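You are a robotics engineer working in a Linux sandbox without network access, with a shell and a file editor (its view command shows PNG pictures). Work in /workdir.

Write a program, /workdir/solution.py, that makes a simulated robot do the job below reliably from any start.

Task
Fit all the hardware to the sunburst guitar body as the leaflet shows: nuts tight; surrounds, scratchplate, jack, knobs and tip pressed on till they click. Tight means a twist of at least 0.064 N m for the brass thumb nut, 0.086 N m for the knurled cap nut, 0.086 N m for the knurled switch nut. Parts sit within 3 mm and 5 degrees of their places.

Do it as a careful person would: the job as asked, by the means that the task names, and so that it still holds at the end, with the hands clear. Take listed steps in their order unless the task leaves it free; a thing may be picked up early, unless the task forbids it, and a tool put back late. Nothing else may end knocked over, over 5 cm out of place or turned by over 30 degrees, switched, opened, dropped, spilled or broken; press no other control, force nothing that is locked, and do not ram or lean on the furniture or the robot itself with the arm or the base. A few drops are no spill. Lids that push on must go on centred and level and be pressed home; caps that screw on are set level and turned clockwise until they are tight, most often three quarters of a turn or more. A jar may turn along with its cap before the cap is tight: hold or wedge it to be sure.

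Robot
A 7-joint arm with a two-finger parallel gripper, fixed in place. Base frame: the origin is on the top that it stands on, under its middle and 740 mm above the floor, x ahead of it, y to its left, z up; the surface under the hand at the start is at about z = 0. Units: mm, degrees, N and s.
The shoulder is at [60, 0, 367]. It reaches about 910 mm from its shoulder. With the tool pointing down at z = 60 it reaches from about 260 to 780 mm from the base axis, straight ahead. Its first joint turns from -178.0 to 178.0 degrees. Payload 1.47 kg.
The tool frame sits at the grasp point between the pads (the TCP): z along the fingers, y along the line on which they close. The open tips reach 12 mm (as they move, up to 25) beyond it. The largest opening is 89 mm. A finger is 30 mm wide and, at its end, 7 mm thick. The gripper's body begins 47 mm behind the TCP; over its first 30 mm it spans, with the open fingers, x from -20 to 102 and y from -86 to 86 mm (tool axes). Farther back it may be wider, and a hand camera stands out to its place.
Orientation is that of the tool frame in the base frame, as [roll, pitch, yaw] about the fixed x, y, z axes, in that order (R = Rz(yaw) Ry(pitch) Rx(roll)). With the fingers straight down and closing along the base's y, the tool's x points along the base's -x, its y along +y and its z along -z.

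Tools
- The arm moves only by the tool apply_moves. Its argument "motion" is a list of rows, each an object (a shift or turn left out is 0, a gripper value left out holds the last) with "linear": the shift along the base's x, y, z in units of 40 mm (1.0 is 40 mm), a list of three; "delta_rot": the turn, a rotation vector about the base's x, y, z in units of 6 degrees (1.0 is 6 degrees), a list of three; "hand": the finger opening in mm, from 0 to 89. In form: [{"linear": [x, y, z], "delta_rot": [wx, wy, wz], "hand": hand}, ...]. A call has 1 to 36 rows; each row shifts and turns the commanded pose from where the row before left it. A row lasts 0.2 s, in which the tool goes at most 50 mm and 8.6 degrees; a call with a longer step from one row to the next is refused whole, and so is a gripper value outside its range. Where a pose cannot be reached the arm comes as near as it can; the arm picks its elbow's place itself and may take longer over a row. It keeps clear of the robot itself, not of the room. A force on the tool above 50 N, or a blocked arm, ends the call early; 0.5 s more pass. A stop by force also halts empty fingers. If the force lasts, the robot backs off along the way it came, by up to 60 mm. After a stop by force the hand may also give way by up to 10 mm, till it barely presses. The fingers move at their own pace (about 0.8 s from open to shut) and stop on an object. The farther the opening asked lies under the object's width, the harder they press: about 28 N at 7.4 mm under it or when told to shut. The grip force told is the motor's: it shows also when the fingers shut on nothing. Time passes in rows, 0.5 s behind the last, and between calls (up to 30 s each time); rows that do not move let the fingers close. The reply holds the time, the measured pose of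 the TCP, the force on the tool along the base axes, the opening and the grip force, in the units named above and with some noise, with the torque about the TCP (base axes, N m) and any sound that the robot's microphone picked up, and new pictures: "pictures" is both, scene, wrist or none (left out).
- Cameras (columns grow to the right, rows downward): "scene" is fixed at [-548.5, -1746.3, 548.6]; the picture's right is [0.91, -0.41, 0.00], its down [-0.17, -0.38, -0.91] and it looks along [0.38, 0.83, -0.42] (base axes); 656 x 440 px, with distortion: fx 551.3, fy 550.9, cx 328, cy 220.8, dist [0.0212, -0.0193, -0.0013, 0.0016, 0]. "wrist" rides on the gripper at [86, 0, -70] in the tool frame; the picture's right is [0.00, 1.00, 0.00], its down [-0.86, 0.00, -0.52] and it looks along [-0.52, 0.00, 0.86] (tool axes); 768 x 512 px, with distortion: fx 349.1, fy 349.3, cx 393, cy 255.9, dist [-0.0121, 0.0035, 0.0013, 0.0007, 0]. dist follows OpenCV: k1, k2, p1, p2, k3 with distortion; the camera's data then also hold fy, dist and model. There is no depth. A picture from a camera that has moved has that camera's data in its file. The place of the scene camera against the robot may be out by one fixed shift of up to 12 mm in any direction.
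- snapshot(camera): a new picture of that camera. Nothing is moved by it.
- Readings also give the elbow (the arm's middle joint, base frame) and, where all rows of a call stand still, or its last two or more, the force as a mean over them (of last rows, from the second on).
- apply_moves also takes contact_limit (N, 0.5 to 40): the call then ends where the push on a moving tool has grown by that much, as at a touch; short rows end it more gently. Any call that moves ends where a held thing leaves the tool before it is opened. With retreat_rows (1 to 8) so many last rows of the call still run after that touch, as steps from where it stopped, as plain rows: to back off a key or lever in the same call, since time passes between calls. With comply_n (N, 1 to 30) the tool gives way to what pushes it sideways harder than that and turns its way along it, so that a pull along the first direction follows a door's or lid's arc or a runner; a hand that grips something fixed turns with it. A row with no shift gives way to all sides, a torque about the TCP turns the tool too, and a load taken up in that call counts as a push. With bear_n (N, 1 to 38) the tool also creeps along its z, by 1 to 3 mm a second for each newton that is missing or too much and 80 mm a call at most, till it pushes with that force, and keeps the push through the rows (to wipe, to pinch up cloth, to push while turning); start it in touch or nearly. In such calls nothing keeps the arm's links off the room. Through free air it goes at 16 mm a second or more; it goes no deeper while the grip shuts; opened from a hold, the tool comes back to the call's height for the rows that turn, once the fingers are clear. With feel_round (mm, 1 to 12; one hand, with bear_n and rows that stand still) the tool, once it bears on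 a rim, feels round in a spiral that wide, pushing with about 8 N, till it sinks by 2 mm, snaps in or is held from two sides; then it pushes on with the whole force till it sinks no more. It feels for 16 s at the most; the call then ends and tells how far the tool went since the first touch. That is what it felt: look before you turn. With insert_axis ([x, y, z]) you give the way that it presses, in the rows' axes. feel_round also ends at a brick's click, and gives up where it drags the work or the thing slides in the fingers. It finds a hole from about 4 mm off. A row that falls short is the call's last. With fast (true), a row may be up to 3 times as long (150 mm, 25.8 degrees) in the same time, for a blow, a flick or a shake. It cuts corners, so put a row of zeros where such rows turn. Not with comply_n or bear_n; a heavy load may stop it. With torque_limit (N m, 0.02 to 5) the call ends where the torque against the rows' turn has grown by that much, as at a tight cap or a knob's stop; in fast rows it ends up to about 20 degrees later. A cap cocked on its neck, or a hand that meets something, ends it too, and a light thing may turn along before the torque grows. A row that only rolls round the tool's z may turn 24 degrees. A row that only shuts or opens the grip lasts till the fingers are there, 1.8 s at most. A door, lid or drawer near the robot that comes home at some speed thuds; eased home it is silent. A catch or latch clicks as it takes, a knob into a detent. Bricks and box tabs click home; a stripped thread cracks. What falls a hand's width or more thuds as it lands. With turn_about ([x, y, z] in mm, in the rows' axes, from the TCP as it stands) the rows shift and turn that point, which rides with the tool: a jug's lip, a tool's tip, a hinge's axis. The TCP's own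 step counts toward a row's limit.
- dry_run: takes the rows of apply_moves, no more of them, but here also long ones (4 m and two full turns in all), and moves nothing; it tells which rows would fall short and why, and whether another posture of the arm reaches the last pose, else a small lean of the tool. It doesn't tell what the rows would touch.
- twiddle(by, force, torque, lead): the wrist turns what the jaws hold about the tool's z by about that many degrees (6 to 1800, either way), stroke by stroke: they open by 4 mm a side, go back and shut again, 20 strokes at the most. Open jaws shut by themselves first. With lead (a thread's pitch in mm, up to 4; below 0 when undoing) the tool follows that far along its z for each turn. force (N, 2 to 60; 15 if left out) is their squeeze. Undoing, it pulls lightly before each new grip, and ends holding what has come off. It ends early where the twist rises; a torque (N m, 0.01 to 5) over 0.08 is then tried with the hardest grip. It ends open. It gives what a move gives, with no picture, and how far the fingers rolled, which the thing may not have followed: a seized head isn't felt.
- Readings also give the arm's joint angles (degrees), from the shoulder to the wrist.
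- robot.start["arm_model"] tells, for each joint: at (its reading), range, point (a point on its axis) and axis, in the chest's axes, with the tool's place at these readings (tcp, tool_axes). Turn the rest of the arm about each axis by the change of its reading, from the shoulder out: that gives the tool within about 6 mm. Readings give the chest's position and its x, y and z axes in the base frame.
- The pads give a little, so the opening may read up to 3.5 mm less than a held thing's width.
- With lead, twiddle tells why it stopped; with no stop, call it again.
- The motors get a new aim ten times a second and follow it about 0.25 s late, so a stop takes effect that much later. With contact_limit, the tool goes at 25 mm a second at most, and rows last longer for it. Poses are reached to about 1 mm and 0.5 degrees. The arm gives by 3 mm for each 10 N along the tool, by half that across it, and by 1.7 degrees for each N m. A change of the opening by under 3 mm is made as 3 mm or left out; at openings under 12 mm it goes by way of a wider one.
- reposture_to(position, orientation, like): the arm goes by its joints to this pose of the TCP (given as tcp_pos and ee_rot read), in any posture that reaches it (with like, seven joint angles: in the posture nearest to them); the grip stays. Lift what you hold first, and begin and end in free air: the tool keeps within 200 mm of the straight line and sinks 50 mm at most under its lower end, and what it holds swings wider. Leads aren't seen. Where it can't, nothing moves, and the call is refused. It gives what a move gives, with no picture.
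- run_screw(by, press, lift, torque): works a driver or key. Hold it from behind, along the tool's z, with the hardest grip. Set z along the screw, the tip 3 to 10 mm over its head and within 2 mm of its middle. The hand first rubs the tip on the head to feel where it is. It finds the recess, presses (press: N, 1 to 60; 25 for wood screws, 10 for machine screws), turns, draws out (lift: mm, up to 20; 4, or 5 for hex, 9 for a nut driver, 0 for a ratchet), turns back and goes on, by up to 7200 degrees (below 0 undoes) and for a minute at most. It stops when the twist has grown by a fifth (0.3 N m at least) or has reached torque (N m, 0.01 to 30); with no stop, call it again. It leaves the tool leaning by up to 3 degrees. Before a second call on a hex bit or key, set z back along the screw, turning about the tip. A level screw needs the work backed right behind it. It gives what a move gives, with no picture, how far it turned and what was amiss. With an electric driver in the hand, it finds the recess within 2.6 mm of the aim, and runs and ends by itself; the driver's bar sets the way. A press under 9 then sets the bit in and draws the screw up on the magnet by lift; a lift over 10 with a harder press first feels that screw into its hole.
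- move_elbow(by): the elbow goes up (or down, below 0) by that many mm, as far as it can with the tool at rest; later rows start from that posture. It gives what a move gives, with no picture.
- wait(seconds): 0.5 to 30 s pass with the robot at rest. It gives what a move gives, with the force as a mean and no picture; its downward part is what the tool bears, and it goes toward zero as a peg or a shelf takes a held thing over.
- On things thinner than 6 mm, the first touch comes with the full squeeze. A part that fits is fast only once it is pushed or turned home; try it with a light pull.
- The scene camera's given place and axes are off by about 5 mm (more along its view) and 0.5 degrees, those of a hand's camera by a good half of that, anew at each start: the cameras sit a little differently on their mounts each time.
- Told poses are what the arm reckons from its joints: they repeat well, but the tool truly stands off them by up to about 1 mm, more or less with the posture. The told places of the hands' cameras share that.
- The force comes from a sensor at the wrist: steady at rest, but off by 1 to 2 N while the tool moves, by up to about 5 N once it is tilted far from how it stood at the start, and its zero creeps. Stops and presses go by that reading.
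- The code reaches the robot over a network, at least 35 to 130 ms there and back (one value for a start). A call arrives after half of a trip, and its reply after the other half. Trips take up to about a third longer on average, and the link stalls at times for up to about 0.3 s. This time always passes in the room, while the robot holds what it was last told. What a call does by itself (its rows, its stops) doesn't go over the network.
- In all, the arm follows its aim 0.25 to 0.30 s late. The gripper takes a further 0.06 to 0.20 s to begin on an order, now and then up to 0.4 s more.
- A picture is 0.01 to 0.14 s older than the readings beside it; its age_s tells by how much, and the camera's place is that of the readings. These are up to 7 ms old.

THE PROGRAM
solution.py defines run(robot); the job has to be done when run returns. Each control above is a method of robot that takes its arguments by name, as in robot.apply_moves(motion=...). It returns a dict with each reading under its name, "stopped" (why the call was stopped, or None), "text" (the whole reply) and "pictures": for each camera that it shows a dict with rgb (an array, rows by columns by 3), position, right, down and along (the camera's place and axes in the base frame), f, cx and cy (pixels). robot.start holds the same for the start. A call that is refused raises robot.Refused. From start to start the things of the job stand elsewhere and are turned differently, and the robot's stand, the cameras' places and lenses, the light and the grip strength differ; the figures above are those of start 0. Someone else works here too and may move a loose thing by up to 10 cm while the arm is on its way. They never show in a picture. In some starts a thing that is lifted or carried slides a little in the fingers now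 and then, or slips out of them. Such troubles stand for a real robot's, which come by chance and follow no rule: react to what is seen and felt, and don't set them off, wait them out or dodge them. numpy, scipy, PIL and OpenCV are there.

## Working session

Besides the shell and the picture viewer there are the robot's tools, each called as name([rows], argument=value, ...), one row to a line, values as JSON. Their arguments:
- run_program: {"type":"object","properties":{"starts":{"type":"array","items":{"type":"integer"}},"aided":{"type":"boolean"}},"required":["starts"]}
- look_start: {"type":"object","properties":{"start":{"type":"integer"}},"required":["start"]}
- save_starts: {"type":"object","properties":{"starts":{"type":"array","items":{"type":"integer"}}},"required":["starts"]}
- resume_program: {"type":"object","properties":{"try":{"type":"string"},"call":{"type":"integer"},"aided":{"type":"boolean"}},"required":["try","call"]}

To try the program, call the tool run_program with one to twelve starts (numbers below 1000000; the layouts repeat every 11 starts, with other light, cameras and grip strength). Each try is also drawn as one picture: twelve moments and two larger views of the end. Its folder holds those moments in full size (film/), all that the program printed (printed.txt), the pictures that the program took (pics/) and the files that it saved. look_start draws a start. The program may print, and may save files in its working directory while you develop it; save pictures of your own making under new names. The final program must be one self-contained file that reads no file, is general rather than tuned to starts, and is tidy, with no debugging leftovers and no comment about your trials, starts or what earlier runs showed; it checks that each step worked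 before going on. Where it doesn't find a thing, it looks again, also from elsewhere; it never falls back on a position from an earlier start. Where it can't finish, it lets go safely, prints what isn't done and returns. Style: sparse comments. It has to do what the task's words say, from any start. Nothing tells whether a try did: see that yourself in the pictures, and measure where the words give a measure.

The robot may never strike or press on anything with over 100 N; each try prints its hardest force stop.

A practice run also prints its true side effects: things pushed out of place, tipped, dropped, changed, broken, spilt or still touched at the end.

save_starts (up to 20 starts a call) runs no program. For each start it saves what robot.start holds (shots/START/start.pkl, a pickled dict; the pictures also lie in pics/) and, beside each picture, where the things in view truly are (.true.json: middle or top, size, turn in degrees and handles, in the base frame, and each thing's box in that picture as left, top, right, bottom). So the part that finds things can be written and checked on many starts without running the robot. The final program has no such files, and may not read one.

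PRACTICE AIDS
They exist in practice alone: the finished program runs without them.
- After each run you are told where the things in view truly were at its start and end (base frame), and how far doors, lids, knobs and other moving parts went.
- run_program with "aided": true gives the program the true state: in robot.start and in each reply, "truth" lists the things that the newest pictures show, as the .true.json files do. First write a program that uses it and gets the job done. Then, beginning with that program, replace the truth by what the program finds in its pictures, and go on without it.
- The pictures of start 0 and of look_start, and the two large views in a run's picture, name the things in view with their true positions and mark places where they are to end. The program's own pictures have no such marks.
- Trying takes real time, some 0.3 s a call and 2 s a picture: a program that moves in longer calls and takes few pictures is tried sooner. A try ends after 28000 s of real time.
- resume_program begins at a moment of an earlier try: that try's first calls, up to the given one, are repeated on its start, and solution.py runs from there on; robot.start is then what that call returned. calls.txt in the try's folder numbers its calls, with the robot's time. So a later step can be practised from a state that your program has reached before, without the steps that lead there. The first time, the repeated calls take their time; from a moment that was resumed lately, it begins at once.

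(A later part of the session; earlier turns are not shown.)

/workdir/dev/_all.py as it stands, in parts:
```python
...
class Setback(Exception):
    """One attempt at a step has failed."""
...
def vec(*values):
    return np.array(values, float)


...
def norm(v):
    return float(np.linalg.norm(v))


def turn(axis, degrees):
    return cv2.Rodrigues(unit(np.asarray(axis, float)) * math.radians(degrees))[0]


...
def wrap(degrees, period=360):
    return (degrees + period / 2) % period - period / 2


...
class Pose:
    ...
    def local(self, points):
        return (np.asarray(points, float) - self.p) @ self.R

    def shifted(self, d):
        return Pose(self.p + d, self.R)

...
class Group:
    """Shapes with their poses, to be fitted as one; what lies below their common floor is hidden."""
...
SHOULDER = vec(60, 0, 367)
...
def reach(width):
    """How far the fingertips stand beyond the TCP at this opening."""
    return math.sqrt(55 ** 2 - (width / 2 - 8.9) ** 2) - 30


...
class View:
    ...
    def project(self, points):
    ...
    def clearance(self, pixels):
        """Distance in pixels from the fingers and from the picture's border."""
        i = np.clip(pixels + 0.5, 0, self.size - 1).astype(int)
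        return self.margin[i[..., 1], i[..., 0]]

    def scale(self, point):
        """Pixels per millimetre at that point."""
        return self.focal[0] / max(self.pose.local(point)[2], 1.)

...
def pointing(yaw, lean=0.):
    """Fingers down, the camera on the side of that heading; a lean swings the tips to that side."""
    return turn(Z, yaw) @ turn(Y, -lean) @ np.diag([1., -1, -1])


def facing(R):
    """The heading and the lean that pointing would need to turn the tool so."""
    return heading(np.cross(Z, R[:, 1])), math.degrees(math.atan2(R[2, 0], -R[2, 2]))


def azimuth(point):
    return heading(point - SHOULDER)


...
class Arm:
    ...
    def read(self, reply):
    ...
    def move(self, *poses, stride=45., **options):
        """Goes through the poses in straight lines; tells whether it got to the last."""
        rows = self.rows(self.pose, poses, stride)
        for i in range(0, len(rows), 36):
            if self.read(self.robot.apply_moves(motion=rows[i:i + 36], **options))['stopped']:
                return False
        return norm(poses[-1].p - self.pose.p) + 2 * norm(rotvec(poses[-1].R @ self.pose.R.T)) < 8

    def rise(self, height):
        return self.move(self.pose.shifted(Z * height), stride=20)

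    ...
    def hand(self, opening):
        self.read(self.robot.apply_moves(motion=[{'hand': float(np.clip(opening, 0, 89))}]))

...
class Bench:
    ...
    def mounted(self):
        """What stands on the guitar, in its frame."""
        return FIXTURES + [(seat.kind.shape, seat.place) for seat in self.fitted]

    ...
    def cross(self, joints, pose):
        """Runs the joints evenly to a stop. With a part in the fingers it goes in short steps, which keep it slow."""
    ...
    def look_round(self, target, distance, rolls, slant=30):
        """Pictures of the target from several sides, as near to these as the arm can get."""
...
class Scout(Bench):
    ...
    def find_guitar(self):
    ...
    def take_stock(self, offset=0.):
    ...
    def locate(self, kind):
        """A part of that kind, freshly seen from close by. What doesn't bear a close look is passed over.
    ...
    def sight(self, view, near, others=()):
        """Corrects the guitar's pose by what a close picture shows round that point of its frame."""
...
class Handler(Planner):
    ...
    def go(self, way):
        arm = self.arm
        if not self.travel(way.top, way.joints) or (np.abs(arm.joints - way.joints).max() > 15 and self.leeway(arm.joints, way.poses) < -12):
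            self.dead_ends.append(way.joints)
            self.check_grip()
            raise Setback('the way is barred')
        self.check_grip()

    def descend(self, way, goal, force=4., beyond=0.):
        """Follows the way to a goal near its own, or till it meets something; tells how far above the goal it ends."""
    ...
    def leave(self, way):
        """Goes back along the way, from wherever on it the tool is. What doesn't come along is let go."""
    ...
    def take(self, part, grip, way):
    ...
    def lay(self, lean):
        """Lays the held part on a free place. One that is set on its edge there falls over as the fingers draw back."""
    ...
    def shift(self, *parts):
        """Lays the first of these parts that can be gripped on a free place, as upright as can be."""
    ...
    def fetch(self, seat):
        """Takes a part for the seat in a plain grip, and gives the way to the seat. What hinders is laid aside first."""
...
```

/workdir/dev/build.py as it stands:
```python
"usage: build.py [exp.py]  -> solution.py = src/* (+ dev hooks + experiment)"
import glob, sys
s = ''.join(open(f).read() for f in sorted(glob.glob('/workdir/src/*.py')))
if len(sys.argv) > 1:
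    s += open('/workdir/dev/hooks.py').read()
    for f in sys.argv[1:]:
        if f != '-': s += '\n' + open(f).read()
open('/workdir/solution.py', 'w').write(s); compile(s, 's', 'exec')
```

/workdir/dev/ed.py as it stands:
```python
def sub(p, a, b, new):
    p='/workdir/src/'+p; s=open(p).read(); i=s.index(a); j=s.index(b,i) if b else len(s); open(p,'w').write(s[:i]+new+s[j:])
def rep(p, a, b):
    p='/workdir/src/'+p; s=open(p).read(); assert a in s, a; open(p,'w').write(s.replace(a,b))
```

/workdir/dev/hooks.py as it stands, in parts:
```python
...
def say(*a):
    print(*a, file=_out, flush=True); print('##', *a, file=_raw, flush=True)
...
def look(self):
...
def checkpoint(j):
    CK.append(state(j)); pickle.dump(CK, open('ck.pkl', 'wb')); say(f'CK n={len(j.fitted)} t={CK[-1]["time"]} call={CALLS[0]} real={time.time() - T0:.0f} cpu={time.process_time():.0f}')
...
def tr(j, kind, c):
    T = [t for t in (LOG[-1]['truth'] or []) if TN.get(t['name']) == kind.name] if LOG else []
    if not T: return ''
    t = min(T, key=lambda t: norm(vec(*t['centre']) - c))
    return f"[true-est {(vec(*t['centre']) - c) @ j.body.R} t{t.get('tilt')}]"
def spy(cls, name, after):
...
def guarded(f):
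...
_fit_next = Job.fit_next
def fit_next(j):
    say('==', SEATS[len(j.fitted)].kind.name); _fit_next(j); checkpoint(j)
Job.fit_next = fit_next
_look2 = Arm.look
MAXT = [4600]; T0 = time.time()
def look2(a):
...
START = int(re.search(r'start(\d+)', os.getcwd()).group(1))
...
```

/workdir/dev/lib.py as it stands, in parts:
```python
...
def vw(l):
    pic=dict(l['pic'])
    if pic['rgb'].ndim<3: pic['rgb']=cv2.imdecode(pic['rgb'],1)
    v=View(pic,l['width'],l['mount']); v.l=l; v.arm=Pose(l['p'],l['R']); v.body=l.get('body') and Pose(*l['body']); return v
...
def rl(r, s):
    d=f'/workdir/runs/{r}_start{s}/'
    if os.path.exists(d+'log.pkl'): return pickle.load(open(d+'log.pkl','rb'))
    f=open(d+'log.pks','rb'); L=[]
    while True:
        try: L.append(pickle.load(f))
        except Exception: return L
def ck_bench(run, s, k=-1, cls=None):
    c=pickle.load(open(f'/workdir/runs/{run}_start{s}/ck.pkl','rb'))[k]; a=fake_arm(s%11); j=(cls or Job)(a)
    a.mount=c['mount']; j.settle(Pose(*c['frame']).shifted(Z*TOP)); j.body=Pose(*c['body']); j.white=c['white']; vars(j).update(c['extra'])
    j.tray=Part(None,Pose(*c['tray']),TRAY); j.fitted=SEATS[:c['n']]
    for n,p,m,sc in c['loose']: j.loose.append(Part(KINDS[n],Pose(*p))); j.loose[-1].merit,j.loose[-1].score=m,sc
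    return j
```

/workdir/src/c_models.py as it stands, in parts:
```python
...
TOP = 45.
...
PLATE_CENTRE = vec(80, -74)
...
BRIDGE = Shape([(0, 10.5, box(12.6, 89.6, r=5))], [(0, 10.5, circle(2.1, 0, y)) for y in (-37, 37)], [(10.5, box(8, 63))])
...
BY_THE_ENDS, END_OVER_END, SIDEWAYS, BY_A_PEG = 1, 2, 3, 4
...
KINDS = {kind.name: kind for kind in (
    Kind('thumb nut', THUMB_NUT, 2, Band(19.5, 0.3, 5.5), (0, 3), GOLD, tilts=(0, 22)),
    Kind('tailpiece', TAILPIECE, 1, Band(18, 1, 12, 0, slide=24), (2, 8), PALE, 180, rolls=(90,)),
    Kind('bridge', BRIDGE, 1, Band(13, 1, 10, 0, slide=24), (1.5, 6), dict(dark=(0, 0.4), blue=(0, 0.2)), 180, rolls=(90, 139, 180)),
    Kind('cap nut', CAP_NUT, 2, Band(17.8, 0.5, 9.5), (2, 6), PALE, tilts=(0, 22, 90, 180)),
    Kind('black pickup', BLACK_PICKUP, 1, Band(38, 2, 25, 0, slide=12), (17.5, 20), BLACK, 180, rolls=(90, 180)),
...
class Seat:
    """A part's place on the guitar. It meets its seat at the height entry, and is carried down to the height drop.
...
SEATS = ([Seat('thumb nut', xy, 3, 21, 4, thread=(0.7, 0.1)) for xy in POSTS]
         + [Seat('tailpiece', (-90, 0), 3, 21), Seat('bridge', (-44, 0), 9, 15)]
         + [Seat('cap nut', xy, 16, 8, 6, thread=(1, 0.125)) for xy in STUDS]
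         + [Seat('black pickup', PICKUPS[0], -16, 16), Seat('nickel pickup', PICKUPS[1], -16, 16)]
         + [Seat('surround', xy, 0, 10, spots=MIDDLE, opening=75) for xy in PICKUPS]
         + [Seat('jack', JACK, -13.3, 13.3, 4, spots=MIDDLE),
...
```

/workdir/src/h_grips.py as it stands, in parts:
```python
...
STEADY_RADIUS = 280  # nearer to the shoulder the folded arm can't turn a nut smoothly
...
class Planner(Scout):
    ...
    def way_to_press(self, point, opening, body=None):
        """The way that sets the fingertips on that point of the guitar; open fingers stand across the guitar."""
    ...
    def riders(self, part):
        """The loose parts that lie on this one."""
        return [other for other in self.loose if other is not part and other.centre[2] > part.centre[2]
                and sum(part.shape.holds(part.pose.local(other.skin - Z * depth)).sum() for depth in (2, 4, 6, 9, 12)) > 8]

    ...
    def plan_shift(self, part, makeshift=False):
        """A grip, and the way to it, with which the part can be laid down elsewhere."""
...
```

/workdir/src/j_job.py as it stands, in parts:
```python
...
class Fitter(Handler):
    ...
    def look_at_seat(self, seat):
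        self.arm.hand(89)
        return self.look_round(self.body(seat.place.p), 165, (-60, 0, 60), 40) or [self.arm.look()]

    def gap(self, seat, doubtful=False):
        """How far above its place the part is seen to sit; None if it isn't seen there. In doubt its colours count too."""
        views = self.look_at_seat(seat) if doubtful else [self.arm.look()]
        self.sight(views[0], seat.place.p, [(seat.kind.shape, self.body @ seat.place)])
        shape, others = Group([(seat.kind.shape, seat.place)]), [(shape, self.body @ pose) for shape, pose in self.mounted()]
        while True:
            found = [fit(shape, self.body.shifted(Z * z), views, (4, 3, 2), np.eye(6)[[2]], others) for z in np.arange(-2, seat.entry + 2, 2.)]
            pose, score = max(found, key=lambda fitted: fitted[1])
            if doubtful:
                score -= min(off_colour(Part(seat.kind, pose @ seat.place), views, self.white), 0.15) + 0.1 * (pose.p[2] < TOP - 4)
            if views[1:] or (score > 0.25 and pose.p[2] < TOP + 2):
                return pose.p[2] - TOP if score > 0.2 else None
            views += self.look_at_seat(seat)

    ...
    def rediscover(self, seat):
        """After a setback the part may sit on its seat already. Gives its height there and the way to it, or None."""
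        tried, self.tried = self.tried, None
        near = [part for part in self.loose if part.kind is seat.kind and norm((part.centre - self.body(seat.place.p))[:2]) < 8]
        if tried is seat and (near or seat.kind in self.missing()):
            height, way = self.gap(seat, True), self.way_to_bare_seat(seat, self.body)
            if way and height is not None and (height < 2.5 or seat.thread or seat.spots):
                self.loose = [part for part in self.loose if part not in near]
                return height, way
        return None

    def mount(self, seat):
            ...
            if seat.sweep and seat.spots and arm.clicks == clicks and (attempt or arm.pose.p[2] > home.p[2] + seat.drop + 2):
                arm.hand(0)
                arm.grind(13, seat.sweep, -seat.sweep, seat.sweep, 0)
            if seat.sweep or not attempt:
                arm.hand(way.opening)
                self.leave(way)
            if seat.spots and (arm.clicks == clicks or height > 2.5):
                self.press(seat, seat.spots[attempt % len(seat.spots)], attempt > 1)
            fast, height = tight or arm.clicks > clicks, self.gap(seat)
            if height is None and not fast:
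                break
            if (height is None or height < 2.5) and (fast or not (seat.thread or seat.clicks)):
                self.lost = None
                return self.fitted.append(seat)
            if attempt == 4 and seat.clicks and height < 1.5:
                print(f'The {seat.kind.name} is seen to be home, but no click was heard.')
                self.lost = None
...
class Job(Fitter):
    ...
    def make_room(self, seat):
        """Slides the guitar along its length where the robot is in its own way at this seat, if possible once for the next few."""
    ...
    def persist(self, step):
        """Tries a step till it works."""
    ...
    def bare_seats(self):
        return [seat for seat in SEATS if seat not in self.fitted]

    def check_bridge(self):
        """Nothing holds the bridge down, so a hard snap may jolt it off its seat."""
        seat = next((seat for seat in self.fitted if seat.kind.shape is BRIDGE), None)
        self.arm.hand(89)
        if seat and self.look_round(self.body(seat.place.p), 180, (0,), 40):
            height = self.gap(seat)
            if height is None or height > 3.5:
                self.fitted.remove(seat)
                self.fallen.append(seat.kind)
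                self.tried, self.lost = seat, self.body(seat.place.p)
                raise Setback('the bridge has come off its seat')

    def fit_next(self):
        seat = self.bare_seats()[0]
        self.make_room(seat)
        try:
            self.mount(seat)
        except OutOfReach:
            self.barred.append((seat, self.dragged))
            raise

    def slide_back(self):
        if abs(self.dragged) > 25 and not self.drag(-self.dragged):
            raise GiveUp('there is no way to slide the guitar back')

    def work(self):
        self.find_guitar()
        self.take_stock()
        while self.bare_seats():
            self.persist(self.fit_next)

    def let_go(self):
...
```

```bash
cd /workdir; cat > /tmp/e3.py <<'E'
exec(open('/workdir/dev/ed.py').read())
rep('j_job.py','''    def gap(self, seat, doubtful=False):
        """How far above its place the part is seen to sit; None if it isn't seen there. In doubt its colours count too."""
        views = self.look_at_seat(seat) if doubtful else [self.arm.look()]
        self.sight(views[0], seat.place.p, [(seat.kind.shape, self.body @ seat.place)])
        shape, others = Group([(seat.kind.shape, seat.place)]), [(shape, self.body @ pose) for shape, pose in self.mounted()]
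''','''    def gap(self, seat, views, doubtful=False):
        """How far above its place the part is seen to sit; None if it isn't seen there. In doubt its colours count too."""
        self.sight(views[0], seat.place.p, [(seat.kind.shape, self.body @ seat.place)])
        shape = Group([(seat.kind.shape, seat.place)])
        others = [(other, self.body @ pose) for other, pose in self.mounted() if pose is not seat.place]
''')
rep('j_job.py',"self.gap(seat, True), self.way_to_bare_seat","self.gap(seat, self.look_at_seat(seat), True), self.way_to_bare_seat")
rep('j_job.py',"tight or arm.clicks > clicks, self.gap(seat)","tight or arm.clicks > clicks, self.gap(seat, [arm.look()])")
sub('j_job.py',"    def check_bridge(self):","    def slide_back(self):",'''    def check_bridge(self):
        """Nothing holds the bridge down, so a hard snap may jolt it off its seat."""
        for seat in [seat for seat in self.fitted if seat.kind.shape is BRIDGE and self.fitted[-1].spots]:
            self.arm.hand(89)
            views = self.look_round(self.body(seat.place.p), 180, (0,), 40)
            height = self.gap(seat, views) if views else 0
            if height is None or height > 3.5:
                self.fitted.remove(seat)
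                self.fallen.append(seat.kind)
                self.tried, self.lost = seat, self.body(seat.place.p)
                raise Setback('the bridge has come off its seat')

    def fit_next(self):
        """Fits the next part; tells whether there was one left."""
        self.check_bridge()
        if not self.bare_seats():
            return False
        seat = self.bare_seats()[0]
        self.make_room(seat)
        try:
            self.mount(seat)
        except OutOfReach:
            self.barred.append((seat, self.dragged))
            raise
        return True

''')
rep('j_job.py',"""        while self.bare_seats():
            self.persist(self.fit_next)
""","""        while self.persist(self.fit_next):
            pass
""")
s=open('/workdir/dev/hooks.py').read()
s=s.replace("say('==', SEATS[len(j.fitted)].kind.name); _fit_next(j); checkpoint(j)","say('==', j.bare_seats() and j.bare_seats()[0].kind.name); r = _fit_next(j); checkpoint(j); return r").replace("MAXT = [4600]","MAXT = [6000]")
s+="spy(Job, 'check_bridge', lambda *a: '')\n"
open('/workdir/dev/hooks.py','w').write(s)
E
python3 /tmp/e3.py; cat > /tmp/t21.py <<'E'
exec(open('/workdir/dev/lib.py').read())
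for s in (82,76):
    L=rl('038',s); j=ck_bench('038',s,-1); seat=SEATS[3]
    class Stop(Exception): pass
    def las(seat): raise Stop
    j.look_at_seat=las
    for i,l in enumerate(L):
        if l['n'] and l['n']>=9 and l['tag'] in('gap','spot_guitar') :
            j.body=Pose(*l['body']); j.fitted=SEATS[:l['n']]; v=vw(l); c=j.body(seat.place.p)
            if v.clearance(v.project(c))>25*v.scale(c) and norm(v.pose.p-c)<330:
                T=[t for t in l['truth'] or [] if t['name']=='guitar bridge']
                try: r=j.gap(seat,[v])
                except Stop: r='more'
                except Setback: r='setback'
                print(s,i,l['n'],l['tag'],'d%.0f'%norm(v.pose.p-c),r if isinstance(r,str) else r and round(r,1),T and j.body.local(T[0]['centre']).round(),end=' | ')
    print()
E
OMP_NUM_THREADS=1 python3 /tmp/t21.py
```

```text
82 127 10 gap d236 -0.3 [-44.  -1.  16.] | 82 128 10 gap d221 0.1 [-44.  -1.  16.] | 82 131 10 gap d236 -0.3 [-44.  -1.  16.] | 82 133 11 spot_guitar d249 -1.9 [-44.  -1.  16.] | 82 134 11 spot_guitar d240 0.8 [-44.  -1.  16.] | 82 139 11 spot_guitar d249 -2.3 [-44.  -1.  16.] | 82 140 11 spot_guitar d240 1.0 [-44.  -0.  16.] | 82 157 12 spot_guitar d249 -2.2 [-44.  -1.  16.] | 82 158 12 spot_guitar d240 1.1 [-44.  -1.  16.] | 82 163 12 spot_guitar d249 -2.2 [-44.  -1.  16.] | 82 164 12 spot_guitar d239 0.9 [-45.  -1.  16.] | 82 178 12 spot_guitar d248 -2.5 [-44.  -1.  16.] | 82 179 12 spot_guitar d240 1.1 [-44.  -0.  16.] | 82 210 15 spot_guitar d251 1.6 [-44.  -1.  16.] | 82 211 15 spot_guitar d240 -1.9 [-44.  -1.  16.] | 82 218 15 gap d197 -0.6 [-45.  -1.  16.] | 82 232 17 gap d226 more [-46.   7.  31.] | 82 239 18 spot_guitar d251 more [-45.   7.  31.] | 82 240 18 spot_guitar d240 more [-45.   7.  31.] | 82 250 18 spot_guitar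 d251 more [-45.   7.  31.] | 82 251 18 spot_guitar d240 more [-45.   7.  31.] | 82 257 18 spot_guitar d250 more [-45.   7.  31.] | 82 258 18 spot_guitar d240 more [-45.   7.  31.] | 82 269 18 spot_guitar d251 more [-45.   7.  31.] | 82 270 18 spot_guitar d239 more [-45.   7.  31.] | 82 309 18 gap d199 more [-45.   7.  31.] | 82 328 19 gap d302 more [-45.   8.  31.] | 82 330 19 gap d294 more [-44.   8.  31.] | 82 332 19 gap d302 more [-45.   7.  31.] | 82 334 19 gap d294 more [-44.   7.  31.] | 82 336 19 gap d303 more [-44.   7.  31.] | 82 338 19 gap d294 more [-44.   8.  31.] | 82 340 19 gap d303 more [-45.   7.  31.] | 82 342 19 gap d294 more [-44.   8.  31.] | 82 344 19 spot_guitar d251 more [-45.   7.  31.] | 82 345 19 spot_guitar d240 more [-45.   7.  31.] | 82 355 19 spot_guitar d252 more [-64.   7.   7.] | 82 356 19 spot_guitar d240 more [-64.   7.   7.] | 82 363 19 gap d303 more [-63.   7.   7.] | 82 365 19 gap d301 more [-63.   8.   7.] | 82 367 19 gap d302 more [-63.   7.   7.] | 82 369 19 gap d301 more [-63.   8.   7.] | 82 371 19 gap d302 more [-63.   7.   7.] | 82 373 19 gap d301 more [-63.   8.   7.] | 82 375 19 gap d302 more [-63.   8.   7.] | 82 377 19 gap d301 more [-63.   8.   7.] | 82 379 19 spot_guitar d252 more [-64.   7.   7.] | 82 380 19 spot_guitar d240 more [-64.   7.   7.] | 82 390 19 spot_guitar d251 more [-65.   7.   7.] | 82 391 19 spot_guitar d240 more [-65.   7.   7.] | 82 398 19 gap d303 more [-65.   7.   7.] | 82 400 19 gap d294 more [-64.   7.   7.] | 82 402 19 gap d302 more [-65.   7.   7.] | 82 404 19 gap d294 more [-65.   8.   7.] | 82 406 19 gap d303 more [-65.   7.   7.] | 82 408 19 gap d294 more [-64.   8.   7.] | 82 410 19 gap d302 more [-65.   7.   7.] | 
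76 120 10 spot_guitar d252 more [-45.  -1.  16.] | 76 121 10 spot_guitar d243 -1.6 [-44.  -1.  16.] | 76 128 10 gap d240 -1.2 [-44.  -2.  16.] | 76 130 11 spot_guitar d250 1.1 [-43.  -2.  16.] | 76 131 11 spot_guitar d243 -0.1 [-43.  -1.  16.] | 76 161 15 spot_guitar d252 more [-44.  -1.  16.] | 76 162 15 spot_guitar d243 -2.0 [-44.  -1.  16.] | 76 169 15 gap d202 -0.8 [-43.  -1.  16.] | 76 175 16 spot_guitar d252 more [-44.  -1.  16.] | 76 176 16 spot_guitar d243 -1.9 [-44.  -1.  16.] | 76 195 16 gap d178 -1.1 [-43.  -1.  16.] | 76 202 17 gap d231 -0.7 [-43.  -2.  16.] | 76 209 18 gap d203 -0.6 [-42.  -1.  16.] | 
```

```bash
cd /workdir; cat > dev/x16.py <<'E'
def own(j, seat, home):
    arm, (pitch, torque), width, tight = j.arm, seat.thread, seat.kind.band.width, 0
    low, yaw = vec(*home.p[:2], TOP + seat.place.p[2] + seat.kind.tips[0] + reach(width)), facing(home.R)[0]
    opts = dict(comply_n=3) if START in (85,) else dict(contact_limit=12)
    M = lambda: arm.reply['moment'][2]
    def rest(): arm.read(arm.robot.apply_moves(motion=[{}] * 2))
    for n in range(round((seat.drop / pitch + 5) * 180 / seat.sweep)):
        m0 = M(); arm.hand(width - 8); F0, p0, y0, w0 = arm.force, arm.pose.p, facing(arm.pose.R)[0], arm.width
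        try: arm.move(Pose(arm.pose.p, pointing(yaw - seat.sweep)), torque_limit=torque, **opts)
        except arm.robot.Refused as e: say('refused', e); opts = dict(contact_limit=12); continue
        why = arm.reply['stopped'] or ''
        say(f'   stroke {n} w{w0} F0{F0} F{arm.force} dp{arm.pose.p - p0} turned {wrap(y0 - facing(arm.pose.R)[0]):.0f} M{M() - m0:.2f} J4 {arm.joints[3]:.0f} off{arm.pose.p - low} {why[:40]}', re.findall('heard[^\n]*', arm.reply['text']))
        hard = 'twist' in why or 'torque' in why
        tight = (tight + 1) * hard
        if hard:
            rest(); say(f'    rest M{M() - m0:.2f}')
            if tight == 2 and START in (88, 99) and not len(j.fitted) == 1:
                for k in range(20 if START == 88 else 1):
                    arm.move(Pose(arm.pose.p, turn(Z, -3 if START == 88 else -100) @ arm.pose.R))
                    say(f'    more {wrap(y0 - facing(arm.pose.R)[0]):.0f} M{M() - m0:.2f} F{arm.force}', re.findall('heard[^\n]*', arm.reply['text']))
        arm.hand(width + 9)
        if tight == 2: break
        miss = low - arm.pose.p
        arm.move(Pose(arm.pose.p + miss * (np.abs(miss) > (1.5, 1.5, 0.8)), pointing(yaw + seat.sweep)), contact_limit=8)
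        if arm.reply['stopped']: say('    back stopped', arm.force)
    return tight == 2
def springs(j):
    arm = j.arm
    for spot in ((160, 30, 0), (-140, 30, 0)):
        way = j.way_to_press(j.body(vec(*spot)), 0)
        if not way: continue
        arm.hand(0); j.go(way); out = turn(Z, azimuth(way.goal.p)) @ X
        for slope in (0, 0.15, 0.3):
            j.descend(way, way.goal, beyond=3); p0, F0 = arm.pose.p, arm.force
            arm.move(arm.pose.shifted((-Z - slope * out) * 6), stride=1); arm.read(arm.robot.apply_moves(motion=[{}] * 3))
            say(f'  spring r{norm((p0 - SHOULDER)[:2]):.0f} slope {slope} Fz {(arm.force - F0)[2]:.1f} Fr {(arm.force - F0) @ out:.1f} Ft {(arm.force - F0) @ np.cross(Z, out):.1f} moved {(arm.pose.p - p0) @ out:.1f}')
            arm.rise(12)
        j.leave(way)
def tipjob(j):
    j.find_guitar(); j.take_stock()
    if START in (0, 76, 78): Arm.grind = lambda *a: None
    while j.persist(j.fit_next): pass
    springs(j)
def plate(j):
    j.find_guitar(); j.take_stock(); K = KINDS['scratchplate']
    def spoil():
        part = j.locate(K); j.sought = K
        if part.kind is not K: return
        if j.riders(part): j.shift(*j.riders(part)); raise Setback('riders')
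        k = copy.copy(K); k.righting = END_OVER_END; k.proper = K; part.kind = k
        plan = j.plan_shift(part); j.fallen.append(K)
        if not plan: part.kind = K; j.shift(part); raise Setback('no plan')
        j.take(part, *plan); j.lay(plan[0].lean)
        if plan[0].lean < 70: raise Setback('as is')
    def get():
        j.fetch(Seat('scratchplate', PLATE_CENTRE if START % 11 in (0, 2, 7) else (-140, 0), 25, 0)); j.arm.look(); say('  GOT', tr(j, K, j.arm.pose(j.held.centre))); j.lay(0)
    while time.time() - T0 < 1100:
        say('== spoil'); j.persist(spoil); say('== get'); j.persist(get)
if START in (85, 86, 88, 89, 99):
    Fitter.screw = own; SEATS[:] = [SEATS[0], SEATS[1], SEATS[2], SEATS[4]]
    if START == 89: STEADY_RADIUS = 0
elif START in (0, 75, 76, 82): SEATS[:] = SEATS[-1:]; Job.work = tipjob
else: Job.work = plate
MAXT[0] = 1500
run = guarded(run)
E
python3 dev/build.py dev/x16.py
```

```text
(no output)
```

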